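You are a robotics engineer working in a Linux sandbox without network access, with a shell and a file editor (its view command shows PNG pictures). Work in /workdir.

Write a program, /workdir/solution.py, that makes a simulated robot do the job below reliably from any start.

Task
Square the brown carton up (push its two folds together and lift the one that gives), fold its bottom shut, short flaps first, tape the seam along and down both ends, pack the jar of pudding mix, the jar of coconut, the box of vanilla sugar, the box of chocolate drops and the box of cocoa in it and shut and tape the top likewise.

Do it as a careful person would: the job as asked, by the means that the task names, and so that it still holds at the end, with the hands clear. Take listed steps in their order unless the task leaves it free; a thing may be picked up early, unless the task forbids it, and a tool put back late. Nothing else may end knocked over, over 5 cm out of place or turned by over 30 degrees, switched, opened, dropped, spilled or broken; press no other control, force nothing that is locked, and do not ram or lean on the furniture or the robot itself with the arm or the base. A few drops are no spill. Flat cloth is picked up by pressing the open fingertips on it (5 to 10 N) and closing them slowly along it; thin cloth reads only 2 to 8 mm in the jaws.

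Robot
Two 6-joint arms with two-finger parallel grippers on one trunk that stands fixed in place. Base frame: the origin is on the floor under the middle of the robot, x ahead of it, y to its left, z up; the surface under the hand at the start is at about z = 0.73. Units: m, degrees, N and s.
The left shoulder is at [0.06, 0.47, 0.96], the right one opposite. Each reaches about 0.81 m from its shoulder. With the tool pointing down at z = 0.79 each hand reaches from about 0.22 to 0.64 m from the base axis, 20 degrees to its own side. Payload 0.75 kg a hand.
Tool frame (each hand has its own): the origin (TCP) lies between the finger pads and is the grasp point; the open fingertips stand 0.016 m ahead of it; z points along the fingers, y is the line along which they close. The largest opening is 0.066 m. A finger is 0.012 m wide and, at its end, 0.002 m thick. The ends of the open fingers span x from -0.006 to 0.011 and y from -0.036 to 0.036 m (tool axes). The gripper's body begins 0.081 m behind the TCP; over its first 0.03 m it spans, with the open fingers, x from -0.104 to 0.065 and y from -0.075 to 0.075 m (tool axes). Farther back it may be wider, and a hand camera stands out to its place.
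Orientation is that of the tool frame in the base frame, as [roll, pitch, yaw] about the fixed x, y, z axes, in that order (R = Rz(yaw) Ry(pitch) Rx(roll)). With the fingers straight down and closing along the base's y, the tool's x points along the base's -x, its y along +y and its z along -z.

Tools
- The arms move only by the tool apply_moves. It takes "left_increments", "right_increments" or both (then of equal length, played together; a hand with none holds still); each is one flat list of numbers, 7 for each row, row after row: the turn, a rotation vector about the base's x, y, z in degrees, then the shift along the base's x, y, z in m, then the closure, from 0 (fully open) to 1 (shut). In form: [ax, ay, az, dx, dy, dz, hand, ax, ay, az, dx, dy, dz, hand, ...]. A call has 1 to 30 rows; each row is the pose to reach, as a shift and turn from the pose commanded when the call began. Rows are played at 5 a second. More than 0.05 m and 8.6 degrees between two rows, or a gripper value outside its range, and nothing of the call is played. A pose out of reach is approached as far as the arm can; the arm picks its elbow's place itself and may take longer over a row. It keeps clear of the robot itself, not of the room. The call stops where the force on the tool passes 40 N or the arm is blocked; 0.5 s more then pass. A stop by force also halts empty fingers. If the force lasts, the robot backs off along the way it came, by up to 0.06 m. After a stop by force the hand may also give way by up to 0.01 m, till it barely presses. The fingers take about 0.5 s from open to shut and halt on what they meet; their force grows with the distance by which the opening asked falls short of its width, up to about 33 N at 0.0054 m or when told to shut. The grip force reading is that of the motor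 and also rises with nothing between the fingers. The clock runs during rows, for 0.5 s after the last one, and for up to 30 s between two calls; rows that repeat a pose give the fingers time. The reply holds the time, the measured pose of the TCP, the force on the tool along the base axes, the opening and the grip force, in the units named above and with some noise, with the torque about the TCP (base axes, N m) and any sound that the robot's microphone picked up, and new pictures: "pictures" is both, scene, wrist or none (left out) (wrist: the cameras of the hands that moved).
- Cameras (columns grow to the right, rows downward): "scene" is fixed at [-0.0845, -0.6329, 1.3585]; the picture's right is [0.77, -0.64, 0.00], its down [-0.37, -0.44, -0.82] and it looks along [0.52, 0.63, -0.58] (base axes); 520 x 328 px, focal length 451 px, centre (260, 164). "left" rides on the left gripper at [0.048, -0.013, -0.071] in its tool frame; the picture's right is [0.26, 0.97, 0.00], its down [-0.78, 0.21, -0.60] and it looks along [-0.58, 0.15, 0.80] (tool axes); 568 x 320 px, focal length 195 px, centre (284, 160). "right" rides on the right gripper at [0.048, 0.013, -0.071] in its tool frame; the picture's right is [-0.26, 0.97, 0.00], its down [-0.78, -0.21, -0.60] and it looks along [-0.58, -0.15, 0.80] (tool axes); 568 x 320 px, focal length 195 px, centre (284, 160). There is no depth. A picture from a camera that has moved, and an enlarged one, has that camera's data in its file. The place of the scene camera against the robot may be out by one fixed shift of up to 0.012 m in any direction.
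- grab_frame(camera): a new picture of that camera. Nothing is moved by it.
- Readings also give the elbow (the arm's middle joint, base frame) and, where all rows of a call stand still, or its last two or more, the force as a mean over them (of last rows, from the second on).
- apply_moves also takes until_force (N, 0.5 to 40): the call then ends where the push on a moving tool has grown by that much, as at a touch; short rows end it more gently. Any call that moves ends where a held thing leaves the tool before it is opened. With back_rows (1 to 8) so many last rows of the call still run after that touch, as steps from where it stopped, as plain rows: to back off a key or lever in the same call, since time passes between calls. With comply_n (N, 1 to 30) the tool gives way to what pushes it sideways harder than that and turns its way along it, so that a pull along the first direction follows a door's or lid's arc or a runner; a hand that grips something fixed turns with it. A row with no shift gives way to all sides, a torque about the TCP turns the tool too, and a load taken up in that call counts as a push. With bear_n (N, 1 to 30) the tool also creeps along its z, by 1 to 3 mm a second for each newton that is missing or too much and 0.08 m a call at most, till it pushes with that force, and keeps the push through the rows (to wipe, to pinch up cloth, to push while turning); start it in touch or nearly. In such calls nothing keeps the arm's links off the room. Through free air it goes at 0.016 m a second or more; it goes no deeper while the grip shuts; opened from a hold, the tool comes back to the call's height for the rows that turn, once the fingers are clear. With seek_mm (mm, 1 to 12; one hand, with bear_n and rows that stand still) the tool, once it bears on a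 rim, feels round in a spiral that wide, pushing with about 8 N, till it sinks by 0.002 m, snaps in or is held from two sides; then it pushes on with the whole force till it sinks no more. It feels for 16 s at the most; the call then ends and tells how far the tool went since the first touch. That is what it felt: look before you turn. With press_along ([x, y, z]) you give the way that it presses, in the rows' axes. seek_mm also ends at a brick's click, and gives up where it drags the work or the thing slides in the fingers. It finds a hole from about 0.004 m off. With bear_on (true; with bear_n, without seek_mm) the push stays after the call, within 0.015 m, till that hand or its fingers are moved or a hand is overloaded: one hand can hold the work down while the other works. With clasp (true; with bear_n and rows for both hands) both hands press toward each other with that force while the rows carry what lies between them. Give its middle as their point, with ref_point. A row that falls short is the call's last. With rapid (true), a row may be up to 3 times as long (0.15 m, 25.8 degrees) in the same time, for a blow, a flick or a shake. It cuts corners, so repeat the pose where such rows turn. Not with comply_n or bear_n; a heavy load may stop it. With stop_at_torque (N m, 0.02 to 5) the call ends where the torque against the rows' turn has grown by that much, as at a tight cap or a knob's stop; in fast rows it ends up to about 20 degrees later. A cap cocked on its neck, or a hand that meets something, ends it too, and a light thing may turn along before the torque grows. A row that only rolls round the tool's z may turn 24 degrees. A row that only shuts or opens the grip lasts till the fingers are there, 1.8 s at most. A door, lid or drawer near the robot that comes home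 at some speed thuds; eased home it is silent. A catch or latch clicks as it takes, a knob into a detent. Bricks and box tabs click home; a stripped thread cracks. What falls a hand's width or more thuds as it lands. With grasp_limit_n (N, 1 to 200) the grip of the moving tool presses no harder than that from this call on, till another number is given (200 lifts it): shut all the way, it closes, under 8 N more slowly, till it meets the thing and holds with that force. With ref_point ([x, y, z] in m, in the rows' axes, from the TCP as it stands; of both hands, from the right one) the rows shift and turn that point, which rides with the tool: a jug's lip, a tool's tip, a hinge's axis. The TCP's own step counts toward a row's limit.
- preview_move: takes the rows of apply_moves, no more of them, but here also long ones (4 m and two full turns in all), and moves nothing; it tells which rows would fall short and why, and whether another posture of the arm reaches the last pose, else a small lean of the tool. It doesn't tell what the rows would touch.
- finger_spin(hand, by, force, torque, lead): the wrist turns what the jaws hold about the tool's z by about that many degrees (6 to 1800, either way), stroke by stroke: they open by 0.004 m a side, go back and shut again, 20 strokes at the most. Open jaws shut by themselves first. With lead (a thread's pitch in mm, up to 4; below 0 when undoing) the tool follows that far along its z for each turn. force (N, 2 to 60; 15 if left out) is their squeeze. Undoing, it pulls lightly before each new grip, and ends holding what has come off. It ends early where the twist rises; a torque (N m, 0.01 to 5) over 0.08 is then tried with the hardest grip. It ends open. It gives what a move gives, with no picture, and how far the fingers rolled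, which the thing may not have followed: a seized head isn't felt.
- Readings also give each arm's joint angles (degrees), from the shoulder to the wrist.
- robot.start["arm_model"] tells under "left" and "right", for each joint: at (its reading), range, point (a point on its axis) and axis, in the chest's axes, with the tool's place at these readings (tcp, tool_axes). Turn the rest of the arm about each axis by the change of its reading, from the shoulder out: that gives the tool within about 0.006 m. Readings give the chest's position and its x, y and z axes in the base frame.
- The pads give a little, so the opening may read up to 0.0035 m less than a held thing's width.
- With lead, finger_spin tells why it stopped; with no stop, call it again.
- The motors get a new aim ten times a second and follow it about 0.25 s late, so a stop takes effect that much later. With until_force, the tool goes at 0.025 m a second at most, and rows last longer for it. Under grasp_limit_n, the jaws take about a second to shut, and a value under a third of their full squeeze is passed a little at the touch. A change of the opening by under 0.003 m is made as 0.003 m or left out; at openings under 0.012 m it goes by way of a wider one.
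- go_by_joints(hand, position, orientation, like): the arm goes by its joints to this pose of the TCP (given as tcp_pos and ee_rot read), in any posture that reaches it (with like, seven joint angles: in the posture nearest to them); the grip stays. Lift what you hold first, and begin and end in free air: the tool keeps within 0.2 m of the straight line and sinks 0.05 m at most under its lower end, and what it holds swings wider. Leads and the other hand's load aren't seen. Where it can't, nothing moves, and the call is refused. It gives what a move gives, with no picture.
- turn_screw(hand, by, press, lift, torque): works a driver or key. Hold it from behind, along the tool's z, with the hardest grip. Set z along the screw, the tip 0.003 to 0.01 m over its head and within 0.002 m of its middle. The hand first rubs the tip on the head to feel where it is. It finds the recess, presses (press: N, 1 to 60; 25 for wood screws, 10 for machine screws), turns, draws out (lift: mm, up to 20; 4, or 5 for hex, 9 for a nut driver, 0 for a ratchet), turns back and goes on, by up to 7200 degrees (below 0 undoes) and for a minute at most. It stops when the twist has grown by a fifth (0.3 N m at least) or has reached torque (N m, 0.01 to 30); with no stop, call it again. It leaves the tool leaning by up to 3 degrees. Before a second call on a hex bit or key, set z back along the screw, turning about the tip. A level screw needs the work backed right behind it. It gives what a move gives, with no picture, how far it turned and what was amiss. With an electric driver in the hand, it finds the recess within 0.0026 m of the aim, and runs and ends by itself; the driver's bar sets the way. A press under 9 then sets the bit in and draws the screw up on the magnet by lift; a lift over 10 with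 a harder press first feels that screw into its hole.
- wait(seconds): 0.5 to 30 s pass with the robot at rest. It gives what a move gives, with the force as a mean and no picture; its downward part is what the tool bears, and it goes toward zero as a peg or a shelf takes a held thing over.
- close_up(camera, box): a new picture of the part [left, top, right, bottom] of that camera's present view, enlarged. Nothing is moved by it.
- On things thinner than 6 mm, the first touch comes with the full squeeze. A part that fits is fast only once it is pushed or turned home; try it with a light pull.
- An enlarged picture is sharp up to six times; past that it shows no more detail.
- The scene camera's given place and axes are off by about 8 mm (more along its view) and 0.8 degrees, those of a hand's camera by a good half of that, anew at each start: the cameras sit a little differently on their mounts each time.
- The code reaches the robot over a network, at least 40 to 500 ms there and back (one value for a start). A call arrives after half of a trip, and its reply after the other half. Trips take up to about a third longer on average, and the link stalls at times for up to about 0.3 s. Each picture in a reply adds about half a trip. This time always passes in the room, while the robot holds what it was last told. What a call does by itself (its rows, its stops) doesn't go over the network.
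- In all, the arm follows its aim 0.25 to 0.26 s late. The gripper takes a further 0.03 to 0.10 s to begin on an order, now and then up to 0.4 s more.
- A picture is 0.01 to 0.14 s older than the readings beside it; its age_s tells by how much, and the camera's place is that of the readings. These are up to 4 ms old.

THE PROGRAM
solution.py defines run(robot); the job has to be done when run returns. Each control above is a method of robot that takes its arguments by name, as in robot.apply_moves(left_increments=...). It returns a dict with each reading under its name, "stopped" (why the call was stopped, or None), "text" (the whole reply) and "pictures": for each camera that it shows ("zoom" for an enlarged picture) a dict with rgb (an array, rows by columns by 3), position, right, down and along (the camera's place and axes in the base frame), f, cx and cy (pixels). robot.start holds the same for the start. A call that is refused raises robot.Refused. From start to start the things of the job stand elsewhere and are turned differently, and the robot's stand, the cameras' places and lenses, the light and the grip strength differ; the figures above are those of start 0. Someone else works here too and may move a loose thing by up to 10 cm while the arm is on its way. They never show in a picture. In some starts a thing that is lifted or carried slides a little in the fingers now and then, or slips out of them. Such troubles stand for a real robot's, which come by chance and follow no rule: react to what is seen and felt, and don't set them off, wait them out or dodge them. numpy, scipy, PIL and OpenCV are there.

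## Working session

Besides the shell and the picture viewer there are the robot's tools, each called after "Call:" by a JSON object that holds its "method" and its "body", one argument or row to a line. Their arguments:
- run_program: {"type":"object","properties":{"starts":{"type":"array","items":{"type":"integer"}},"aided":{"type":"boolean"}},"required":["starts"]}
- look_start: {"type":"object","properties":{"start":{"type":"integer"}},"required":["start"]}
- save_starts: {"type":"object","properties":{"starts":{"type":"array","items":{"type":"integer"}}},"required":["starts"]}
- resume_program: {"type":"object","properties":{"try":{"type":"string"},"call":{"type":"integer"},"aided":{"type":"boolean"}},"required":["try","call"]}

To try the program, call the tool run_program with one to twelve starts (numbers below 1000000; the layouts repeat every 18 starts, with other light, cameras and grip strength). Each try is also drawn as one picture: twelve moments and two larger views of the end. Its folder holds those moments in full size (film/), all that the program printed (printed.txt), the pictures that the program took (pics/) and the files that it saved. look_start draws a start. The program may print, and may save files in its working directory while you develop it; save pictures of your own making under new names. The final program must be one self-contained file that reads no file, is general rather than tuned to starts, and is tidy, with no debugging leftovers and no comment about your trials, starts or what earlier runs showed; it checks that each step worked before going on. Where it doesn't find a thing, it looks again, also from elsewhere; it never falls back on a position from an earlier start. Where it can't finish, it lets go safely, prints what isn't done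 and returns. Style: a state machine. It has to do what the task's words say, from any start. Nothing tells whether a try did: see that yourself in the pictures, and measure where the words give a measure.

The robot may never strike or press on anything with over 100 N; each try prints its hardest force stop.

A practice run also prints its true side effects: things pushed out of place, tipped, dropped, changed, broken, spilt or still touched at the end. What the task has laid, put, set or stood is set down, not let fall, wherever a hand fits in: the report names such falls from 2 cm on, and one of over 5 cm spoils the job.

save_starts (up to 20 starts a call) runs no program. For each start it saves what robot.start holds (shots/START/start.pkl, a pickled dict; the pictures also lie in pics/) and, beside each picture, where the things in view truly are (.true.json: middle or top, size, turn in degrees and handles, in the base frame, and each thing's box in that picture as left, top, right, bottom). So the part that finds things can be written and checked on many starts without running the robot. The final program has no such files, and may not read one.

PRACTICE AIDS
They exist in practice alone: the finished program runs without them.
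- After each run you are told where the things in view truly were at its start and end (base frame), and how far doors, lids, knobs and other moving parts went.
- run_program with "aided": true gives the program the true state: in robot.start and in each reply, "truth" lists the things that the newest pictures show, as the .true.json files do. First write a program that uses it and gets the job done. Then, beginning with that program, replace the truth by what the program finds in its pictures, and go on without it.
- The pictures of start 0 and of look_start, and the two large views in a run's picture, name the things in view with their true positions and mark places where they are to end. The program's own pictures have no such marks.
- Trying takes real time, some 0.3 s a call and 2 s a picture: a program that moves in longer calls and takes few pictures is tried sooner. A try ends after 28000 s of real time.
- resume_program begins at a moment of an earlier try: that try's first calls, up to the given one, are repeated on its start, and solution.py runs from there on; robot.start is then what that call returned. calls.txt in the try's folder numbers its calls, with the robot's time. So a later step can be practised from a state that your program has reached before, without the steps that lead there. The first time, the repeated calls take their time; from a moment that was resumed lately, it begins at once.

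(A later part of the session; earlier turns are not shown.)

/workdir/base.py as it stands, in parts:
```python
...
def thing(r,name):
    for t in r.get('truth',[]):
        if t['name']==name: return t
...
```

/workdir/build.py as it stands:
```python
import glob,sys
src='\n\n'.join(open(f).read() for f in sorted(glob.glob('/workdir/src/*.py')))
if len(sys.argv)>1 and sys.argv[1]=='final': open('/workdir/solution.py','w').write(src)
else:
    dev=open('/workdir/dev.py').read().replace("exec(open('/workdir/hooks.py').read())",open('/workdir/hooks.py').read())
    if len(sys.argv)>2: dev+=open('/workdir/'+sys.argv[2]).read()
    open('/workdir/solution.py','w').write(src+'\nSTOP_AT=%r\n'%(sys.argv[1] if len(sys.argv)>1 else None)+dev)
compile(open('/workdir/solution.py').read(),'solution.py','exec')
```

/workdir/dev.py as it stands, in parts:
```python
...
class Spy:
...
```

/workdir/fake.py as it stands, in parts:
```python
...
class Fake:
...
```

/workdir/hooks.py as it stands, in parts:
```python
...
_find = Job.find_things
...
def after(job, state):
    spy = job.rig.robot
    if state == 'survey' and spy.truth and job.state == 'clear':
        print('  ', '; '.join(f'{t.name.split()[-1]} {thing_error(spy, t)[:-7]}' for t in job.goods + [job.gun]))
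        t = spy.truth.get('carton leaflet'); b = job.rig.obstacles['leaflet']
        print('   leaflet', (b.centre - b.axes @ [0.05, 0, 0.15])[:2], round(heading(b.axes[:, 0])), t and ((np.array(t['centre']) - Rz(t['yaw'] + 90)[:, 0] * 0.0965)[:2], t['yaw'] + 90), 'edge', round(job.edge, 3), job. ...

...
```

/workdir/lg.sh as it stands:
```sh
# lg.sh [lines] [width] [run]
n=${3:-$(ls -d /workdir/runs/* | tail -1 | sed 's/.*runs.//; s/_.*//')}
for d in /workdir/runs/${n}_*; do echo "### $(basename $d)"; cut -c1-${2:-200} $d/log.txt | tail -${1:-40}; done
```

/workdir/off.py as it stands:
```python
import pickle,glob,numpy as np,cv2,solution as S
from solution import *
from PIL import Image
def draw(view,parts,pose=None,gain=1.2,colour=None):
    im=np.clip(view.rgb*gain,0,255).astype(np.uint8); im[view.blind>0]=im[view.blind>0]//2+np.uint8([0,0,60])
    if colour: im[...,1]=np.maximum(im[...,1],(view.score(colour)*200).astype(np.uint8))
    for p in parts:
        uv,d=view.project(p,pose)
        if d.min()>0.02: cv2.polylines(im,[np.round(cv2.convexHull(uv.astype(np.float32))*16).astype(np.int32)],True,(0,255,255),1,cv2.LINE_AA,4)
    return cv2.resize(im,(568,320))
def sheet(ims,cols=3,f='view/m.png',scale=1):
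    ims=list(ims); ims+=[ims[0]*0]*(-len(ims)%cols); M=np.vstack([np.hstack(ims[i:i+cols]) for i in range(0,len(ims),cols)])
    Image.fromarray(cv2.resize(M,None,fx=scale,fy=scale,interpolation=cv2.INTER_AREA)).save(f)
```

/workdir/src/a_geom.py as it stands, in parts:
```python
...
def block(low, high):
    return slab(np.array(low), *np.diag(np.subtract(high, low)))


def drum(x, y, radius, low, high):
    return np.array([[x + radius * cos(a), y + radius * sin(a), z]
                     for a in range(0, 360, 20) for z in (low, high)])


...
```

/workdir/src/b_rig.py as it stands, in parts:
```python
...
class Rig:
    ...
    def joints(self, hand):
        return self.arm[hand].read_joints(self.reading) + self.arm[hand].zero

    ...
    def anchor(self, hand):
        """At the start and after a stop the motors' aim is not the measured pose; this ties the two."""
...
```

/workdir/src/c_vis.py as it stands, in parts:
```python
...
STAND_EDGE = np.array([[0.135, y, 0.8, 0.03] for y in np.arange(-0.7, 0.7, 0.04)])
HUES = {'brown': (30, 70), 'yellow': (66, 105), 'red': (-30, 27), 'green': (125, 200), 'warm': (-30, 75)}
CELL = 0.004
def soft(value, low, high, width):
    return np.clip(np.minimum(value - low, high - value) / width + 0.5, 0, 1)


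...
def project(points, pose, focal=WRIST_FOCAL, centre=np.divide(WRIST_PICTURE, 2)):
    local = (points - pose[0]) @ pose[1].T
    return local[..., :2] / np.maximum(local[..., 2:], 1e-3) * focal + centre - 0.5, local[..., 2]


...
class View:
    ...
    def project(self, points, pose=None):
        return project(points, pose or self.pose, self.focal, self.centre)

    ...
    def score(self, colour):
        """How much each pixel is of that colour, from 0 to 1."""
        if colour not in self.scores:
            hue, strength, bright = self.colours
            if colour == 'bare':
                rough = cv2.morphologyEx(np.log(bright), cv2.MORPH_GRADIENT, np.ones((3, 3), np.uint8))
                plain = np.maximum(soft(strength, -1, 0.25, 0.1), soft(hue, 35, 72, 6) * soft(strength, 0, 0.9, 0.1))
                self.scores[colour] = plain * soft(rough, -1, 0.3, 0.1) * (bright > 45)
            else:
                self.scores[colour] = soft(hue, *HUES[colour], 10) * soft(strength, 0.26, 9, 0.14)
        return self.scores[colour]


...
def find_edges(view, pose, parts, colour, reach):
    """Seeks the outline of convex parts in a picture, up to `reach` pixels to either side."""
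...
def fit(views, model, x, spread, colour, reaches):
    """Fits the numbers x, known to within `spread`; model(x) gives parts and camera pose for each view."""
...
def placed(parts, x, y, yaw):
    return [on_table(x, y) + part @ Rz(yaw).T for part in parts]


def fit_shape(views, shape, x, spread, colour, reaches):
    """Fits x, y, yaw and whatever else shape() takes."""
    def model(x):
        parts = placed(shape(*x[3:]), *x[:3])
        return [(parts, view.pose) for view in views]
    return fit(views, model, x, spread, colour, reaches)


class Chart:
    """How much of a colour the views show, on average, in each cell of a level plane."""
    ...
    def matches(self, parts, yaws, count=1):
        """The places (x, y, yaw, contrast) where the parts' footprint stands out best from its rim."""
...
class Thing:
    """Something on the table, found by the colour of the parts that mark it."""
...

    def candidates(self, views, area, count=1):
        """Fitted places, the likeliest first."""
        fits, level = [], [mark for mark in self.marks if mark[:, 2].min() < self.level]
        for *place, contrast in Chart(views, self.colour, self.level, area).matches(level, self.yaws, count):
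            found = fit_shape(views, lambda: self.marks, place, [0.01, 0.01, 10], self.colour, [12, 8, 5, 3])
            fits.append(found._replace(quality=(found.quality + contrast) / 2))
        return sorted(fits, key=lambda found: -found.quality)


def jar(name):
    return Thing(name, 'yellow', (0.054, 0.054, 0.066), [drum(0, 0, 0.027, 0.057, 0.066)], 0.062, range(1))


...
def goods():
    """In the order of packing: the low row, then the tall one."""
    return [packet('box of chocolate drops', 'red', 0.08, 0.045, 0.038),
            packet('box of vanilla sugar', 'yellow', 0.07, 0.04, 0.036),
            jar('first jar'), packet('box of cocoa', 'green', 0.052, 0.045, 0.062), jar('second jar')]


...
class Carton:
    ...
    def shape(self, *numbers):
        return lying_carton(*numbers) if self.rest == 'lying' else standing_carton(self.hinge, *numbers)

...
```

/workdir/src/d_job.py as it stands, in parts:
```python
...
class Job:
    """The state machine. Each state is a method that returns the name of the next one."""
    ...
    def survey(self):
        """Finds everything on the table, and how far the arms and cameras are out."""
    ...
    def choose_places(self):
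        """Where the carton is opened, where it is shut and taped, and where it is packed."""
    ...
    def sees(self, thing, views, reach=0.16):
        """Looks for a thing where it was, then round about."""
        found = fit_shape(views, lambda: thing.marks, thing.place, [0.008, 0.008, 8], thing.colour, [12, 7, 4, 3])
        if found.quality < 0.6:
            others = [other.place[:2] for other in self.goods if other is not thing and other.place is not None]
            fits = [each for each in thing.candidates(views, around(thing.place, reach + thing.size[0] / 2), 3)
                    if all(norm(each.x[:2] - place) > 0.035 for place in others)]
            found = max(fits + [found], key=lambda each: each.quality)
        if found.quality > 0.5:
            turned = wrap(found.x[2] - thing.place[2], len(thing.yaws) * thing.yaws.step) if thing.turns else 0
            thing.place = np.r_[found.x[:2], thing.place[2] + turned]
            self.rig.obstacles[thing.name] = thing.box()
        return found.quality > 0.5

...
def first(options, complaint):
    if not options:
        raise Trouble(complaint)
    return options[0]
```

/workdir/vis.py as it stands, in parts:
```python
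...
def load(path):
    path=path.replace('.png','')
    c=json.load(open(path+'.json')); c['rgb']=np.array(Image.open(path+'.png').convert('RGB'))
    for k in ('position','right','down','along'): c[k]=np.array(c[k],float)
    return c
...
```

```bash
cd /workdir && sh lg.sh 90 180 | grep -v -E "^== clear|grip #"
```

```text
### 072_start10
== survey call 1 t 1 real 1 cpu 0
calibration quality 0.77 L [-2.  -0.3  0.3  3.5  1.7  1.8] [-1.  3.  6.] R [ 0.6  0.2 -0.2 -0.1 -2.  -1.4] [ 8. -4. -5.]
survey: the box of cocoa is not to be seen
== survey call 43 t 80 real 104 cpu 5
calibration quality 0.8 L [-2.  -0.4  0.5  3.4  1.6  2. ] [-1.  3.  6.] R [ 0.5  0.4 -0.4 -0.2 -1.9 -1.3] [ 8. -4. -3.]
   drops [-4.  3.] 0.5; sugar [-1.  6.] 1.4; jar [-6.  6.] 0.0; cocoa [-0.  1.] -87.3; jar [0. 1.] 0.0; gun [9. 3.] -0.1
   leaflet [ 0.667 -0.148] 3 None edge 0.144 [ 0.43 -0.06  0.  ] [  0.41  -0.13 150.  ] [  0.37    0.028 140.   ]
   sees #85 box of chocolate drops True q 0.95/1 moved [0. 1. 0.] err [-4.  4.] 0.7 tilt 0
   sees #101 second jar True q 0.48/4 moved [1. 1. 0.] err [1. 2.] 0.0 tilt 0
   sees #117 first jar True q 0.49/4 moved [ 4. -1.  0.] err [-2.  5.] 0.0 tilt 0
   sees #133 box of vanilla sugar True q 1.00/1 moved [-0.  0.  0.] err [-2.  7.] 1.9 tilt 0
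   sees #149 box of cocoa True q 0.36/4 moved [-1.  4.  1.] err [-1.  5.] -86.5 tilt 0
== position call 164 t 281 real 380 cpu 13
   measured #168 True q 0.78/1 [ 0.324 -0.133] [16.4  2. ] doubt [0.4 0.6] err [4.8 0.1 0.9] w=2.0
== position call 175 t 302 real 408 cpu 14
   measured #179 True q 0.78/1 [ 0.426 -0.063] [0.9 2. ] doubt [0.5 0.4] err [1.9 0.9 1. ] w=2.0
== pry call 180 t 308 real 417 cpu 14
pry: the left arm cannot follow its path
== judge_opening call 188 t 322 real 432 cpu 14
   measured #192 True q 0.82/1 [ 0.426 -0.063] [1.1 1.8] doubt [0.4 0.4] err [2.  1.  1.2] w=2.0
== position call 193 t 328 real 438 cpu 14
   measured #197 True q 0.80/1 [ 0.426 -0.063] [1.  1.9] doubt [0.4 0.4] err [2.  1.2 1.1] w=2.0
== pry call 198 t 330 real 442 cpu 14
pry: the left arm cannot follow its path
== judge_opening call 206 t 344 real 456 cpu 14
   measured #210 True q 0.82/1 [ 0.426 -0.063] [1.1 1.9] doubt [0.4 0.4] err [2.1 1.1 1.2] w=2.0
== position call 211 t 350 real 464 cpu 15
   measured #215 True q 0.80/1 [ 0.426 -0.063] [1.  1.9] doubt [0.4 0.4] err [1.9 1.1 1.1] w=2.0
== pry call 216 t 353 real 468 cpu 15
pry: the left arm cannot follow its path
== judge_opening call 224 t 367 real 483 cpu 15
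   measured #228 True q 0.81/1 [ 0.426 -0.063] [1.1 1.9] doubt [0.4 0.4] err [1.9 1.1 1.2] w=2.0
== position call 229 t 372 real 492 cpu 15
   measured #233 True q 0.82/1 [ 0.426 -0.063] [1.  1.9] doubt [0.4 0.4] err [1.9 1.  1.2] w=2.0
== pry call 234 t 375 real 497 cpu 15
pry: the left arm cannot follow its path
== judge_opening call 242 t 389 real 512 cpu 15
   measured #246 True q 0.82/1 [ 0.426 -0.063] [1.1 1.9] doubt [0.4 0.4] err [2.1 1.  1.2] w=2.0
== position call 247 t 395 real 520 cpu 16
   measured #251 True q 0.80/1 [ 0.426 -0.063] [1.  1.9] doubt [0.4 0.4] err [1.8 1.2 1.1] w=2.0
== pry call 252 t 398 real 525 cpu 16
pry: the left arm cannot follow its path
== END None call 260 t 412 real 541 cpu 16
### 072_start13
== survey call 1 t 1 real 1 cpu 0
calibration quality 0.81 L [ 0.1  0.   0.3  0.4 -3.3 -0.1] [-3.  2.  4.] R [-0.4  0.2 -0.9  0.5 -0.4 -3.6] [-5. -6. -1.]
   drops [ 7. -1.] 0.8; sugar [ 8. -1.] 1.2; jar [9. 2.] 0.0; cocoa [ 4. -3.] -14.1; jar [ 7. -0.] 0.0; gun [ 9. -1.] 0.4
   leaflet [ 0.767 -0.227] 13 None edge 0.244 [ 0.43 -0.15  0.  ] [  0.41  -0.15 150.  ] [  0.374   0.031 140.   ]
   sees #43 first jar True q 0.69/1 moved [ 1. -3.  0.] err [10. -1.] 0.0 tilt 0
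   sees #59 second jar True q 0.57/4 moved [ 2. -2.  0.] err [10. -2.] 0.0 tilt 0
   sees #75 box of vanilla sugar True q 1.00/1 moved [ 0.  0. -1.] err [ 8. -1.] -0.2 tilt 0
   sees #91 box of cocoa False q 0.25/4 moved [0. 0. 0.] err [ 4. -3.] -14.1 tilt 0
   sees #96 box of cocoa False q 0.33/4 moved [0. 0. 0.] err [ 4. -3.] -14.1 tilt 0
   sees #98 box of cocoa False q 0.39/4 moved [0. 0. 0.] err [ 4. -3.] -14.1 tilt 0
clear: the box of cocoa is not to be seen
   sees #104 box of cocoa True q 0.24/4 moved [ 6.  2. 15.] err [10. -1.] 0.5 tilt 0
   sees #107 box of cocoa True q 0.59/4 moved [-0. -0. -1.] err [10. -1.] -0.3 tilt 0
   sees #123 box of chocolate drops True q 0.89/1 moved [ 1. -0. -1.] err [ 8. -2.] -0.1 tilt 0
== position call 136 t 226 real 299 cpu 10
   measured #140 True q 0.87/1 [ 0.364 -0.222] [24.5  2.2] doubt [0.5 0.7] err [ 7.1 -0.2 -0.4] w=2.0
== position call 147 t 250 real 329 cpu 10
   measured #151 True q 0.79/1 [ 0.427 -0.153] [1.7 1.5] doubt [0.3 0.5] err [ 7.8 -1.9 -1.2] w=2.0
== pry call 152 t 256 real 339 cpu 10
   over #160 [-130.3   -6.2    7.3] |  | lag [-0. -1.  1.] [ 2. -2.  4.] F 12 35
   push #162 [-121.    -4.8    7.5] | w=2.0 at [ 0.421 -0.151  2.138  0.117] | lag [-1.  0.  1.] [ 2. -2.  4.] F 18 35
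   pin #164 [-120.9   -3.6    2.6] | w=2.0 at [ 0.421 -0.151  2.11   0.115] | lag [-0.  1. -0.] [ 2. -2.  4.] F 26 32
   lifted #166 | bB=-3.5 fB=-3.1 fT=1.4 w=43.7 at [ 0.422 -0.134  2.314 23.425] | lag [-1.  0. -0.] [-2. -0. -2.] F 20 11
== judge_opening call 171 t 290 real 393 cpu 11
   measured #175 True q 0.79/1 [ 0.428 -0.15 ] [ 1.1 15.7] doubt [0.3 0.4] err [ 7.1 -2.6 -0.8] bB=0.9 fT=1.3 lB=-0.9 w=15.5
== squeeze call 176 t 296 real 402 cpu 11
   bend #183 126 120.2 | bB=0.9 lB=-0.9 rT=0.5 w=135.0 at [ 0.436 -0.171  2.04   5.517] | lag [  5.  18. -20.] [11. -9. 12.] F 20 28
   bend #185 128 120.1 | bB=0.9 lB=-0.9 rT=0.5 w=135.0 at [ 0.436 -0.171  2.125  5.492] | lag [  5.  18. -20.] [ 12. -12.  16.] F 18 34
== judge_opening call 188 t 344 real 469 cpu 11
   measured #192 True q 0.90/1 [ 0.433 -0.174] [ 1.9 93. ] doubt [0.6 0.6] err [ 7.6 -1.2 -0.4] bB=0.9 fT=1.1 lB=-0.9 lT=-0.4 rT=0.5 w=92.5
== stand call 193 t 349 real 476 cpu 11
   merits #195 [    6.    29. -1099. -1099. -1100.    32. -1100. -1100. -1102.    33. -1102. -1102. -1100. -1100. -1100. -1100.] | bB=0.9 lB=-0.9 lT=-0.4 rT=0.5 w=92.5 at [ 0.425 -
   pinch #202 2.4 | bB=0.6 lB=-0.9 lT=-0.4 rT=0.5 w=92.6 at [ 0.425 -0.172  2.216  0.209] | lag [-2. -0.  1.] [1. 1. 2.] F 7 5
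stand: the right arm cannot follow its path
== stand call 207 t 372 real 505 cpu 11
   merits #208 [    6.    29. -1099. -1099. -1100.    32. -1100. -1100. -1102.    33. -1102. -1102. -1100. -1100. -1100. -1100.] | bB=1.0 lB=-0.9 rT=0.5 w=89.0 at [ 0.366 -0.202  2
   pinch #215 2.4 | bB=0.9 lB=-0.9 lT=-0.4 rT=0.5 w=88.7 at [ 0.395 -0.187 -0.231  0.51 ] | lag [1. 0. 0.] [1. 0. 3.] F 3 3
stand: the right arm cannot follow its path
== stand call 220 t 386 real 529 cpu 12
   merits #221 [    6.    29. -1099. -1099. -1100.    32. -1100. -1100. -1102.    33. -1102. -1102. -1100. -1100. -1100. -1100.] | bB=1.1 lB=-0.8 lT=-0.4 w=86.5 at [ 0.338 -0.216  
   pinch #227 2.4 | bB=0.6 lB=-0.8 lT=-0.4 rT=0.5 w=86.9 at [ 0.394 -0.183  1.601  0.188] | lag [-1.  0. -2.] [1. 2. 3.] F 3 5
stand: the right arm cannot follow its path
== stand call 232 t 400 real 551 cpu 12
   merits #233 [    6.    29. -1099. -1099. -1100.    32. -1100. -1100. -1102.    33. -1102. -1102. -1100. -1100. -1100. -1100.] | bB=0.9 lB=-0.8 lT=-0.4 w=86.0 at [ 0.339 -0.215  
   pinch #240 2.4 | bB=0.7 lB=-0.8 rT=0.5 w=85.9 at [ 0.396 -0.192 -2.501  0.5  ] | lag [ 0. -0.  0.] [1. 0. 3.] F 4 3
stand: the right arm cannot follow its path
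== stand call 245 t 414 real 574 cpu 12
   merits #246 [    6.    29. -1099. -1099. -1100.    32. -1100. -1100. -1102.    33. -1102. -1102. -1100. -1100. -1100. -1100.] | bB=1.0 lB=-0.8 w=84.5 at [ 0.341 -0.222 -2.149  1
   pinch #253 2.4 | fB=0.8 lB=-0.8 rT=0.5 w=84.8 at [ 0.396 -0.2   -1.267  0.52 ] | lag [-2.  1. -2.] [1. 1. 3.] F 3 7
stand: the right arm cannot follow its path
== END None call 258 t 429 real 598 cpu 12
### 072_start3
== survey call 1 t 1 real 1 cpu 0
calibration quality 0.81 L [ 1.   0.1 -0.1 -0.1 -1.4  2.6] [-4.  0.  5.] R [ 0.1  0.2  0.2 -3.   1.7 -0.3] [-1. -4. -1.]
   drops [-0. -9.] -0.8; sugar [-1. -6.] -1.0; jar [-0. -5.] 0.0; cocoa [-3.  0.] -89.7; jar [-7. -8.] 0.0; gun [-9. -8.] -0.9
   leaflet [ 0.534 -0.25 ] -1 (array([ 0.541, -0.238]), -1.0) edge 0.152 [ 0.4  -0.15  0.  ] [  0.4   -0.15 150.  ] [  0.37    0.028 140.   ]
   sees #42 box of cocoa True q 0.40/4 moved [ 7. -8. 89.] err [ 5. -8.] -0.7 tilt 0
   sees #45 box of cocoa True q 0.44/4 moved [-4.  3.  0.] err [ 1. -5.] -0.6 tilt 0
   sees #60 first jar True q 0.58/4 moved [ 1. -2.  0.] err [ 0. -7.] 0.0 tilt 0
   sees #76 box of vanilla sugar True q 0.78/1 moved [-1. -0. -0.] err [-2. -6.] -1.0 tilt 0
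   sees #90 box of chocolate drops True q 0.92/1 moved [ 0.  0. -0.] err [-0. -9.] -0.9 tilt 0
   sees #106 second jar True q 0.79/1 moved [4. 1. 0.] err [-3. -7.] 0.0 tilt 0
== position call 120 t 230 real 304 cpu 9
   measured #124 True q 0.85/1 [ 0.289 -0.162] [1.  2.8] doubt [0.4 0.4] err [-5.1 -9.1 -1.4] w=2.0
== position call 130 t 253 real 331 cpu 9
   measured #134 True q 0.73/1 [ 0.397 -0.15 ] [0.5 2.9] doubt [0.4 0.4] err [ -4.5 -10.   -1.6] w=2.0
== pry call 135 t 261 real 342 cpu 9
   over #141 [-130.7   -5.2    5.5] |  | lag [-1. -0. -1.] [ 1. -1.  2.] F 7 25
   push #143 [-122.5   -5.2    6.8] | w=2.0 at [ 0.404 -0.14   1.084  0.118] | lag [-2. -0.  1.] [ 1. -1.  2.] F 17 25
   pin #145 [-121.5   -4.1    2.9] | w=2.0 at [ 0.404 -0.14   0.977  0.112] | lag [-0.  1. -0.] [ 1. -1.  2.] F 19 24
   lifted #147 | bB=-3.0 fB=-4.3 fT=1.7 lT=-0.6 rB=6.6 w=43.5 at [ 0.406 -0.121  2.057 16.968] | lag [-2.  0. -0.] [-3. -2. -2.] F 22 16
== judge_opening call 152 t 296 real 399 cpu 10
   measured #156 True q 0.69/4 [ 0.398 -0.144] [ 0.4 16.5] doubt [0.3 0.3] err [-5.4 -9.1 -0.6] bB=0.5 fB=-0.4 fT=1.3 lB=-0.9 lT=-0.6 w=15.1
== squeeze call 157 t 303 real 407 cpu 10
   bend #164 126 116.8 | bB=0.5 lB=-0.9 lT=-0.6 rB=0.4 rT=0.8 w=135.0 at [ 0.414 -0.159  1.173  5.7  ] | lag [  6.  19. -19.] [ 11. -12.  10.] F 19 30
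   bend #166 128 116.8 | bB=0.5 lB=-0.9 lT=-0.6 rB=0.4 rT=0.8 w=135.0 at [ 0.415 -0.159  1.145  5.656] | lag [  6.  19. -19.] [ 11. -14.  12.] F 20 36
== judge_opening call 169 t 352 real 479 cpu 10
   measured #173 True q 0.74/1 [ 0.399 -0.164] [ 1.2 91.9] doubt [0.7 0.6] err [-4.3 -9.  -0.7] bB=0.5 lB=-0.8 lT=-0.6 rB=0.4 rT=0.8 w=92.5
== stand call 174 t 359 real 488 cpu 10
   merits #176 [  -12.     4. -1099. -1099. -1100.     2. -1100. -1100. -1102.     7. -1102. -1102.   -18.   -18. -1100. -1100.] | bB=0.5 lB=-0.8 lT=-0.6 rB=0.4 rT=0.8 w=92.5 at [ 
   SHORT call 178 right hand out of reach, approached as far as the arm can: row 1 (row 1: the arm would meet the robot's body; short by 0.012 m and 1.0 degrees)
stand: a pose was out of reach
== stand call 183 t 376 real 507 cpu 11
   merits #184 [  -12.     4. -1099. -1099. -1100.     2. -1100. -1100. -1102.     7. -1102. -1102.   -18.   -18. -1100. -1100.] | bB=0.5 lB=-0.8 lT=-0.6 rB=0.4 rT=0.8 w=92.5 at [ 
   SHORT call 186 right hand out of reach, approached as far as the arm can: row 1 (row 1: the arm would meet the robot's body; short by 0.013 m and 0.0 degrees)
stand: a pose was out of reach
== stand call 191 t 387 real 519 cpu 11
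   merits #192 [  -12.     4. -1099. -1099. -1100.     2. -1100. -1100. -1102.     7. -1102. -1102.   -18.   -18. -1100. -1100.] | bB=0.5 lB=-0.8 lT=-0.6 rB=0.4 rT=0.8 w=92.5 at [ 
   SHORT call 194 right hand out of reach, approached as far as the arm can: row 1 (row 1: the arm would meet the robot's body; short by 0.013 m and 0.0 degrees)
stand: a pose was out of reach
== stand call 199 t 397 real 532 cpu 11
   merits #200 [  -12.     4. -1099. -1099. -1100.     2. -1100. -1100. -1102.     7. -1102. -1102.   -18.   -18. -1100. -1100.] | bB=0.5 lB=-0.8 lT=-0.6 rB=0.4 rT=0.8 w=92.5 at [ 
   SHORT call 202 right hand out of reach, approached as far as the arm can: row 1 (row 1: the arm would meet the robot's body; short by 0.012 m and 0.0 degrees)
stand: a pose was out of reach
== stand call 207 t 408 real 543 cpu 11
   merits #208 [  -12.     4. -1099. -1099. -1100.     2. -1100. -1100. -1102.     7. -1102. -1102.   -18.   -18. -1100. -1100.] | bB=0.5 lB=-0.8 lT=-0.6 rB=0.4 rT=0.8 w=92.5 at [ 
   SHORT call 210 right hand out of reach, approached as far as the arm can: row 1 (row 1: the arm would meet the robot's body; short by 0.012 m and 0.0 degrees)
stand: a pose was out of reach
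== END None call 215 t 418 real 554 cpu 11
### 072_start9
== survey call 1 t 1 real 1 cpu 0
calibration quality 0.87 L [ 0.5 -0.2  0.3 -0.3 -0.1 -1.6] [-4.  1. -2.] R [-1.2  0.   0.1  1.7  2.5 -2.5] [ 3.  2. -3.]
   drops [ -5. -13.] -24.9; sugar [-3. -2.] -1.2; jar [-2. -2.] 0.0; cocoa [-4. -9.] -47.6; jar [-4. -1.] 0.0; gun [-5. -2.] -0.3
   leaflet [ 0.733 -0.122] 3 (array([ 0.738, -0.117]), 4.0) edge 0.232 [ 0.43  -0.098  0.   ] [  0.41  -0.13 150.  ] [  0.37    0.028 140.   ]
   sees #42 first jar True q 0.59/4 moved [0. 0. 0.] err [-2. -2.] 0.0 tilt 0
   sees #58 box of cocoa True q 0.20/4 moved [ 2.  7. 47.] err [-2. -2.] -0.4 tilt 0
   sees #61 box of cocoa True q 0.67/1 moved [-0.  0.  0.] err [-2. -2.] -0.1 tilt 0
   sees #77 second jar True q 0.56/4 moved [ 2. -1.  0.] err [-2. -2.] 0.0 tilt 0
   sees #93 box of vanilla sugar True q 1.00/1 moved [ 0. -0.  1.] err [-3. -3.] -0.4 tilt 0
   sees #109 box of chocolate drops True q 0.24/4 moved [ 3. 11. 25.] err [-2. -2.] -0.2 tilt 0
   sees #112 box of chocolate drops True q 0.64/1 moved [-0. -0. -0.] err [-2. -2.] -0.3 tilt 0
== position call 126 t 215 real 289 cpu 9
   measured #130 True q 0.79/1 [ 0.483 -0.121] [-14.2   2. ] doubt [0.4 0.3] err [-5.  -4.  -0.8] w=2.0
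== position call 137 t 234 real 317 cpu 9
   measured #141 True q 0.79/1 [ 0.447 -0.103] [-6.7  2. ] doubt [0.4 0.4] err [-5.  -3.5 -0.9] w=2.0
== position call 148 t 253 real 343 cpu 9
   measured #152 True q 0.79/1 [ 0.443 -0.101] [-4.5  2. ] doubt [0.4 0.4] err [-5.  -3.6 -0.8] w=2.0
== pry call 153 t 260 real 353 cpu 10
   over #160 [-129.5   -4.8    5. ] |  | lag [ 1.  0. -1.] [ 2. -1.  2.] F 9 26
   push #162 [-121.9   -6.     8.1] | w=2.0 at [ 0.448 -0.097 -3.765  0.118] | lag [-2. -1.  2.] [ 2. -1.  2.] F 13 27
   pin #164 [-121.8   -4.4    2.8] | w=2.0 at [ 0.448 -0.097 -3.823  0.112] | lag [-1.  1. -0.] [ 2. -1.  2.] F 17 26
   STOP call 165 stopped in row 4 (right hand): the force on the tool passed its limit at 40 N (the readings are from after the stop); the commanded pose is now the measured one
pry: stopped in row 4 (right hand): the force on the tool passed its limit at 40 N (the readings are from after the stop); the commanded pose is now the measured one
== judge_opening call 172 t 287 real 390 cpu 10
   measured #176 True q 0.82/1 [ 0.444 -0.102] [-4.7  2.1] doubt [0.4 0.4] err [-4.8 -3.9 -0.9] w=2.0
== position call 177 t 293 real 399 cpu 10
   measured #181 True q 0.82/1 [ 0.444 -0.102] [-4.7  2. ] doubt [0.4 0.4] err [-4.8 -4.  -0.8] w=2.0
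== pry call 182 t 296 real 405 cpu 10
   over #190 [-128.7   -3.6    4.4] |  | lag [ 1.  1. -2.] [ 2. -2.  2.] F 3 29
   push #192 [-120.4   -7.3   10.1] | w=2.0 at [ 0.45  -0.098 -4.07   0.117] | lag [-0. -2.  4.] [ 2. -2.  2.] F 14 28
   pin #194 [-121.3   -4.8    2.6] | w=2.0 at [ 0.45  -0.098 -4.205  0.112] | lag [-0.  0. -0.] [ 2. -2.  2.] F 15 28
   lifted #196 | bB=-3.4 fB=-4.7 fT=2.0 lT=-0.6 rB=7.0 w=43.1 at [ 0.454 -0.08  -3.125 16.805] | lag [-1.  0. -0.] [-3. -0. -2.] F 17 12
== judge_opening call 201 t 332 real 454 cpu 10
   measured #205 True q 0.77/1 [ 0.444 -0.097] [-6.  15.2] doubt [0.6 0.3] err [-4.7 -5.7 -0.6] bB=0.7 fT=1.3 lB=-0.5 lT=-0.6 w=15.1
== squeeze call 206 t 338 real 462 cpu 11
   bend #213 126 117.0 | bB=0.7 lB=-0.5 lT=-0.6 rT=0.8 w=135.0 at [ 0.455 -0.116 -5.149  5.685] | lag [  5.  18. -17.] [ 9. -7.  8.] F 19 17
   bend #215 128 116.1 | bB=0.7 lB=-0.5 lT=-0.6 rT=0.8 w=135.0 at [ 0.458 -0.114 -4.749  5.697] | lag [  6.  21. -17.] [ 11. -10.  12.] F 21 32
   bend #217 130 115.8 | bB=0.7 lB=-0.5 lT=-0.6 rT=0.8 w=135.0 at [ 0.459 -0.113 -4.692  5.691] | lag [  7.  22. -17.] [ 12. -12.  14.] F 21 34
== judge_opening call 220 t 387 real 538 cpu 11
   measured #224 True q 0.84/1 [ 0.441 -0.119] [-5.4 91.7] doubt [0.7 0.6] err [-4.3 -2.  -0.5] bB=0.7 lB=-0.5 lT=-0.5 rT=0.8 w=92.5
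== stand call 225 t 393 real 547 cpu 11
   merits #227 [-1099.    35. -1099. -1099. -1100.    39. -1100. -1100. -1102.    37. -1102. -1102. -1100. -1100. -1100. -1100.] | bB=0.7 lB=-0.5 lT=-0.5 rT=0.8 w=92.5 at [ 0.446 -
   SHORT call 229 right hand out of reach, approached as far as the arm can: row 1 (row 1: the arm would meet the robot's body; short by 0.011 m and 1.0 degrees)
stand: a pose was out of reach
== stand call 234 t 408 real 564 cpu 11
   merits #235 [-1099.    35. -1099. -1099. -1100.    39. -1100. -1100. -1102.    37. -1102. -1102. -1100. -1100. -1100. -1100.] | bB=0.7 lB=-0.5 lT=-0.5 rT=0.8 w=92.5 at [ 0.446 -
   SHORT call 237 right hand out of reach, approached as far as the arm can: row 1 (row 1: the arm would meet the robot's body; short by 0.009 m and 0.0 degrees)
stand: a pose was out of reach
== stand call 242 t 418 real 575 cpu 11
   merits #243 [-1099.    35. -1099. -1099. -1100.    39. -1100. -1100. -1102.    37. -1102. -1102. -1100. -1100. -1100. -1100.] | bB=0.7 lB=-0.5 lT=-0.5 rT=0.8 w=92.5 at [ 0.446 -
   SHORT call 245 right hand out of reach, approached as far as the arm can: row 1 (row 1: the arm would meet the robot's body; short by 0.01 m and 0.0 degrees)
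stand: a pose was out of reach
== stand call 250 t 427 real 586 cpu 11
   merits #251 [-1099.    35. -1099. -1099. -1100.    39. -1100. -1100. -1102.    37. -1102. -1102. -1100. -1100. -1100. -1100.] | bB=0.7 lB=-0.5 lT=-0.5 rT=0.8 w=92.5 at [ 0.446 -
   SHORT call 253 right hand out of reach, approached as far as the arm can: row 1 (row 1: the arm would meet the robot's body; short by 0.009 m and 0.0 degrees)
stand: a pose was out of reach
== stand call 258 t 437 real 597 cpu 12
   merits #259 [-1099.    35. -1099. -1099. -1100.    39. -1100. -1100. -1102.    37. -1102. -1102. -1100. -1100. -1100. -1100.] | bB=0.7 lB=-0.5 lT=-0.5 rT=0.8 w=92.5 at [ 0.446 -
   SHORT call 261 right hand out of reach, approached as far as the arm can: row 1 (row 1: the arm would meet the robot's body; short by 0.01 m and 0.0 degrees)
stand: a pose was out of reach
== END None call 266 t 446 real 609 cpu 12
```

```bash
cd /workdir
cat > t26.py <<'E'
from off import *
ims=[]
for f in ('072_start13/s91','072_start13/s59','072_start9/s109','072_start9/s58','072_start10/s101','072_start10/s149'):
    views,t,was=pickle.load(open(f'runs/{f}.pkl','rb')); v=views[0]; P=placed(t.marks,*t.place); c=v.project(np.vstack(P))[0].mean(0).astype(int)
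    h,s,b=v.colours; x0=np.clip(c[0]-70,0,428); y0=np.clip(c[1]-55,0,210); sl=np.s_[y0:y0+110,x0:x0+140]
    m=np.zeros(h.shape,np.uint8); cv2.fillConvexPoly(m,cv2.convexHull(v.project(np.vstack(P))[0].astype(np.int32)),1); m=(m>0)&(v.blind==0)
    print(f,t.name,'hue',np.percentile(h[m],[10,30,50,70,90]).round(),'str',np.percentile(s[m],[10,30,50,70,90]).round(2),'br',np.percentile(b[m],[10,50,90]).round())
    ims+=[cv2.resize(a[sl],None,fx=2,fy=2) for a in (draw(v,[],gain=1),draw(v,P,gain=0.6,colour=t.colour))]
sheet(ims,4)
E
python t26.py
```

```text
072_start13/s91 box of cocoa hue [ 88. 149. 153. 158. 160.] str [0.01 0.12 0.36 0.5  0.59] br [ 45.  77. 132.]
072_start13/s59 second jar hue [69. 76. 76. 78. 78.] str [0.27 0.65 0.8  0.94 1.04] br [ 86. 141. 220.]
072_start9/s109 box of chocolate drops hue [-9. -6. -4. -2.  0.] str [0.18 0.31 0.47 0.84 1.18] br [ 60. 153. 186.]
072_start9/s58 box of cocoa hue [154. 157. 159. 161. 162.] str [0.11 0.22 0.41 0.53 0.63] br [ 69. 108. 178.]
072_start10/s101 second jar hue [70. 75. 76. 77. 79.] str [0.23 0.79 0.97 1.06 1.14] br [ 87. 124. 211.]
072_start10/s149 box of cocoa hue [134. 146. 149. 153. 157.] str [0.04 0.24 0.49 0.59 0.81] br [ 59.  77. 154.]
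```

View /workdir/view/m.png

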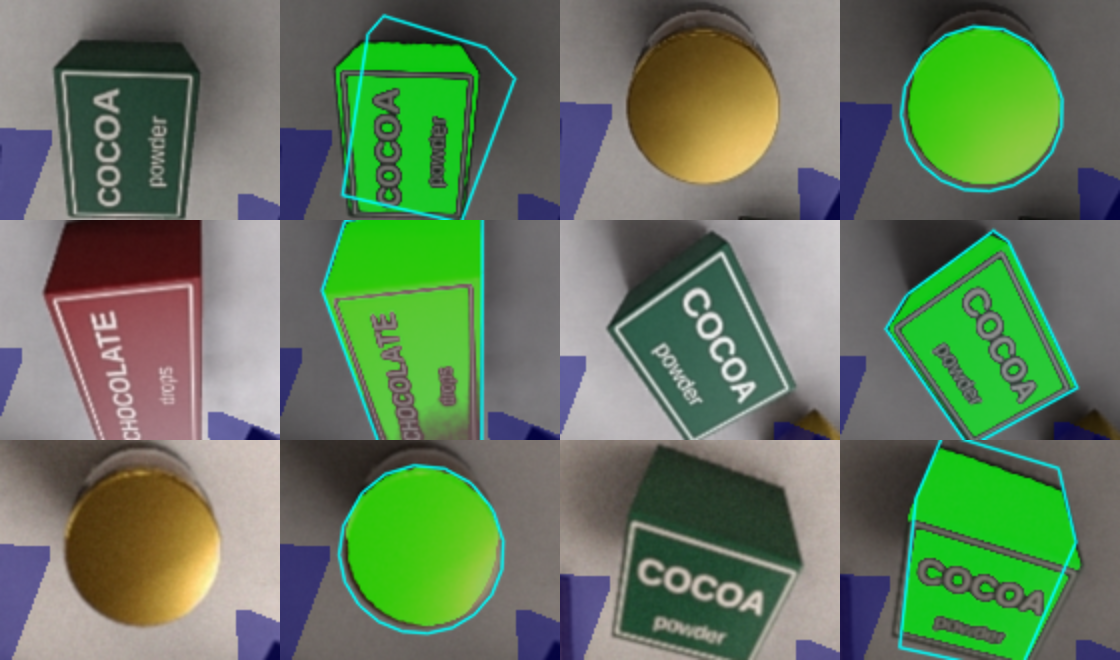

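```bash
cd /workdir && python - <<'E'
s=open('src/c_vis.py').read()
s=s.replace("""                self.scores[colour] = soft(hue, *HUES[colour], 10) * soft(strength, 0.26, 9, 0.14)
""","""                score = soft(hue, *HUES[colour], 10) * soft(strength, 0.26, 9, 0.14)
                gaps = np.ones((1, 1) if colour in ('brown', 'warm') else (5, 5), np.uint8)
                self.scores[colour] = cv2.morphologyEx(score, cv2.MORPH_CLOSE, gaps)
""")
a=s.index("    def candidates(self"); b=s.index("def jar(name)")
s=s[:a]+'''    def fit(self, views, place):
        """The best fit near a place; if it is poor, other yaws are tried."""
        best = None
        for more in (0, 90, 30, -30, 60, -60) if self.yaws[-1] > 90 else (0, 10, -10) if self.turns else (0,):
            found = fit_shape(views, lambda: self.marks, np.add(place, [0, 0, more]), [0.01, 0.01, 12], self.colour,
                              [14, 9, 6, 4, 3])
            best = found if best is None or found.quality > best.quality else best
            if best.quality > 0.85:
                break
        return best

    def candidates(self, views, area, count=1):
        """Fitted places, the likeliest first."""
        fits, level = [], [mark for mark in self.marks if mark[:, 2].min() < self.level]
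        for *place, contrast in Chart(views, self.colour, self.level, area).matches(level, self.yaws, count):
            if contrast > 0.15 or not fits:
                found = self.fit(views, place)
                fits.append(found._replace(quality=found.quality * min(1, contrast / 0.4)))
        return sorted(fits, key=lambda found: -found.quality)


'''+s[b:]
open('src/c_vis.py','w').write(s)
s=open('src/d_job.py').read()
s=s.replace("found = fit_shape(views, lambda: thing.marks, thing.place, [0.008, 0.008, 8], thing.colour, [12, 7, 4, 3])","found = thing.fit(views, thing.place)")
open('src/d_job.py','w').write(s)
E
cat > t27.py <<'E'
from off import *
import time
for f in sorted(glob.glob('runs/072*/s[0-9]*.pkl')):
    views,t,was=pickle.load(open(f,'rb'))
    if 'jar' in t.name:
        r=fit_shape(views,lambda r,h:[drum(0,0,r,h,0.066)],[*t.place,0.027,0.057],[.01,.01,1,.002,.002],'yellow',[8,5,3,3]); print('jar',r.x[3:]*1000,round(r.quality,2),end='; ')
    else: r=S.Thing.fit(t,views,was); print(t.name[-5:],round(r.quality,2),((r.x-t.place)*[1000,1000,1]).round(),end='; ')
E
cat > t28.py <<'E'
from off import *
import sys,time,types
from fake import Fake
S.OFFLINE=True
for f in sorted(sum([glob.glob(f'runs/{a}*/survey.pkl') for a in sys.argv[1:]],[])):
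    views,c,err,truth,log=pickle.load(open(f,'rb')); j=S.JOB=S.Job(S.Spy(Fake(0))); j.rig.robot.truth=truth; j.carton=c; t=time.time(); Q=[]
    cand=S.Thing.candidates
    def spy(s,*a): r=cand(s,*a); Q.append('/'.join('%.2f'%x.quality for x in r[:3])); return r
    S.Thing.candidates=spy
    try: S._find(j,views); j.choose_places(); j.state='clear'; print(f[5:16],' '.join(Q),round(time.time()-t)); S.after(j,'survey')
    except S.Trouble as e: print(f,e,Q)
    S.Thing.candidates=cand
E
python build.py; python t27.py; echo; python t28.py 069 072 | cut -c1-170
```

```text
jar [25.527 57.231] 0.98; jar [25.73  56.844] 0.79; cocoa 0.45 [ 1. -2. 87.]; cocoa 0.64 [-0.  0.  1.]; cocoa 0.59 [ 0. -0.  0.]; jar [25.83  57.055] 1.0; cocoa 0.73 [ 7.  1. 13.]; cocoa 0.67 [  9.  -1. -75.]; cocoa 0.65 [  9.  -1. -75.]; cocoa 0.42 [ -7.   8. -91.]; cocoa 0.68 [ 0. -0.  0.]; jar [25.793 57.074] 0.96; drops 0.76 [ 0. -0. -0.]; jar [25.91  57.136] 1.0; cocoa 0.79 [-0.  0.  0.]; jar [25.999 57.055] 0.96; 
069_start7/ 0.94 0.43/0.24/0.20 0.76/0.73/0.24 0.35 0.76/0.73/0.24 0.69/0.68/0.20 0.54/0.52/0.43 6
   drops [12. -2.] -0.4; sugar [15. -3.] -2.4; jar [12. -2.] 0.0; cocoa [21.  7.] 81.0; jar [12. -0.] 0.0; gun [10. -5.] 0.2
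   leaflet [ 0.783 -0.216] -21 None edge 0.248 [ 0.43 -0.15  0.  ] [  0.41  -0.15 150.  ] [  0.378   0.034 140.   ]
072_start10 0.88 0.62/0.18/0.13 0.59/0.43/0.09 0.47 0.59/0.43/0.09 0.65/0.64/0.44 0.66/0.66/0.36 6
   drops [-4.  3.] 0.6; sugar [-1.  6.] 1.5; jar [-6.  6.] 0.0; cocoa [2. 4.] -0.2; jar [0. 1.] 0.0; gun [9. 4.] -0.1
   leaflet [ 0.668 -0.147] 3 None edge 0.144 [ 0.43  -0.059  0.   ] [  0.41  -0.13 150.  ] [  0.37    0.028 140.   ]
072_start13 0.84 0.90/0.30/0.14 1.00/0.81/0.11 0.50 1.00/0.81/0.11 0.76/0.70/0.24 0.64/0.54/0.50 6
   drops [ 7. -1.] 0.7; sugar [ 8. -1.] 1.1; jar [8. 2.] 0.0; cocoa [1. 2.] 85.8; jar [ 7. -0.] 0.0; gun [ 9. -1.] 0.5
   leaflet [ 0.767 -0.227] 13 None edge 0.244 [ 0.43 -0.15  0.  ] [  0.41  -0.15 150.  ] [  0.374   0.031 140.   ]
072_start3/ 0.69 0.86/0.32/0.28 0.69/0.43/0.11 0.50 0.69/0.43/0.11 0.73/0.59/0.58 0.65/0.64/0.24 6
   drops [ -1. -10.] -1.9; sugar [-1. -6.] -1.0; jar [-7. -9.] 0.0; cocoa [-2.  1.] 89.9; jar [-0. -5.] 0.0; gun [-9. -8.] -0.9
   leaflet [ 0.534 -0.25 ] -1 (array([ 0.541, -0.238]), -1.0) edge 0.152 [ 0.4  -0.15  0.  ] [  0.4   -0.15 150.  ] [  0.37    0.028 140.   ]
072_start9/ 0.74 0.98/0.98/0.29 0.72/0.56/0.09 0.63 0.72/0.56/0.09 0.66/0.64/0.21 0.75/0.75/0.74 7
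   drops [-3. -2.] -0.7; sugar [-3. -2.] -1.2; jar [-2. -2.] 0.0; cocoa [-1. -3.] -8.1; jar [-4. -1.] 0.0; gun [-5. -2.] -0.4
   leaflet [ 0.733 -0.122] 3 (array([ 0.738, -0.117]), 4.0) edge 0.232 [ 0.43  -0.098  0.   ] [  0.41  -0.13 150.  ] [  0.37    0.028 140.   ]
```

```bash
cd /workdir && sed -i 's/drum(0, 0, 0.027, 0.057, 0.066)/drum(0, 0, 0.0259, 0.057, 0.066)/' src/c_vis.py && python build.py && cat > t27.py <<'E'
from off import *
ims=[]
for f in ('072_start13','072_start3','069_start7'):
    views,c,err,truth,log=pickle.load(open(f'runs/{f}/survey.pkl','rb')); t=goods()[3]; T=truth['box of cocoa']; g={'072_start13':(7,-1),'072_start3':(-2,-6),'069_start7':(12,-2)}[f]
    r=fit_shape(views,lambda a,b,h:[block([-a/2,-b/2,0],[a/2,b/2,h])],[*(T['centre'][:2]+np.array(g)/1000),T['yaw'],.052,.045,.062],[.01,.01,5,.004,.004,.004],'green',[8,5,3,3]); print(r.x[3:]*1000,round(r.quality,2),r.x[2]-T['yaw'])
    P=placed(t.marks,*r.x[:3]); k=0
    for v in views:
        e=find_edges(v,v.pose,P,'green',3)
        if e.sought>8 and k<6:
            c=v.project(np.vstack(P))[0].mean(0); c=(c*[568/v.rgb.shape[1],320/v.rgb.shape[0]]).astype(int); x0=np.clip(c[0]-45,0,478); y0=np.clip(c[1]-45,0,230); k+=1
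            ims.append(cv2.resize(draw(v,P,gain=0.8,colour='green')[y0:y0+90,x0:x0+90],None,fx=2,fy=2))
sheet(ims,6)
E
python t27.py
```

```text
[48.919 40.556 60.644] 0.86 0.10748062963631355
[48.027 41.29  59.75 ] 0.68 -0.060832788502750645
[48.594 42.124 60.716] 0.54 -0.8733508298315726
```

View /workdir/view/m.png

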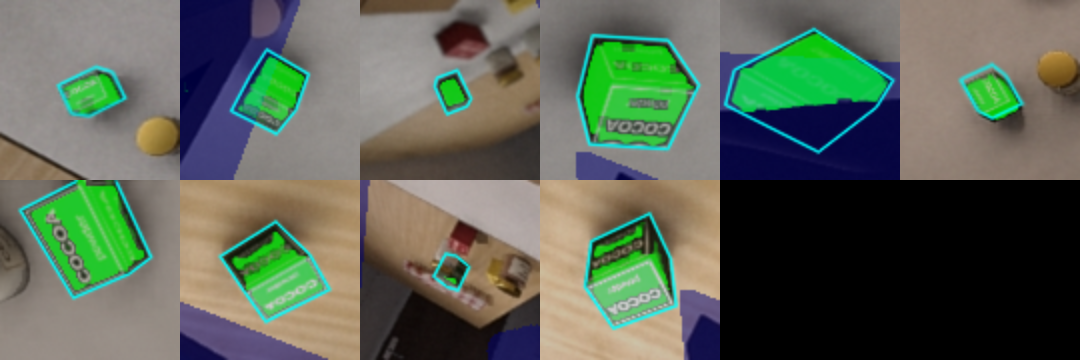

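```bash
cd /workdir && python - <<'E'
s=open('src/c_vis.py').read()
s=s.replace("HUES = {'brown': (30, 70), 'yellow': (66, 105), 'red': (-30, 27), 'green': (125, 200), 'warm': (-30, 75)}",
"""# The range of hue, and the least strength, of each colour.
COLOURS = {'brown': (30, 70, 0.26), 'yellow': (66, 105, 0.26), 'red': (-35, 27, 0.2), 'green': (105, 200, 0.12),
           'warm': (-30, 75, 0.26)}""")
s=s.replace("score = soft(hue, *HUES[colour], 10) * soft(strength, 0.26, 9, 0.14)","low, high, least = COLOURS[colour]\n                score = soft(hue, low, high, 10) * soft(strength, least, 9, least / 2)")
open('src/c_vis.py','w').write(s)
E
python build.py; python t27.py;  python t28.py 069 072 | grep -v leaflet| cut -c1-170
```

```text
[50.264 42.405 61.866] 0.89 -0.17828955636208832
[50.724 43.272 60.911] 0.75 -0.32690902193095894
[51.382 43.718 62.452] 0.81 -0.8774373129350508
069_start7/ 0.95 0.41/0.24/0.20 0.70/0.62/0.27 0.84 0.70/0.62/0.27 0.68/0.68/0.20 0.54/0.53/0.43 5
   drops [12. -2.] -0.4; sugar [15. -3.] -2.4; jar [11. -0.] 0.0; cocoa [17.  0.] -1.5; jar [10. -2.] 0.0; gun [10. -5.] 0.2
072_start10 0.81 0.60/0.19/0.14 0.64/0.44/0.07 0.70 0.64/0.44/0.07 0.65/0.65/0.44 0.66/0.66/0.36 6
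   drops [-4.  3.] 0.2; sugar [-1.  6.] 1.5; jar [-1.  2.] 0.0; cocoa [0. 5.] 2.7; jar [-6.  5.] 0.0; gun [9. 4.] -0.1
072_start13 0.90 0.90/0.30/0.14 0.98/0.73/0.12 0.78 0.98/0.73/0.12 0.76/0.70/0.22 0.64/0.53/0.52 5
   drops [ 7. -1.] 0.8; sugar [ 8. -1.] 1.1; jar [8. 1.] 0.0; cocoa [ 6. -1.] 3.7; jar [ 9. -1.] 0.0; gun [ 9. -1.] 0.5
072_start3/ 0.77 0.86/0.32/0.28 0.74/0.47/0.09 0.72 0.74/0.47/0.09 0.73/0.59/0.58 0.65/0.64/0.24 5
   drops [ -0. -10.] -0.6; sugar [-1. -6.] -1.0; jar [-1. -6.] 0.0; cocoa [ 0. -4.] -0.0; jar [ -8. -10.] 0.0; gun [-9. -8.] -0.9
072_start9/ 0.85 0.98/0.98/0.29 0.93/0.61/0.08 0.90 0.93/0.61/0.08 0.65/0.64/0.21 0.75/0.75/0.74 5
   drops [-3. -2.] -0.5; sugar [-3. -2.] -1.2; jar [-3. -1.] 0.0; cocoa [-3. -2.] -1.0; jar [-3. -0.] 0.0; gun [-5. -2.] -0.4
```

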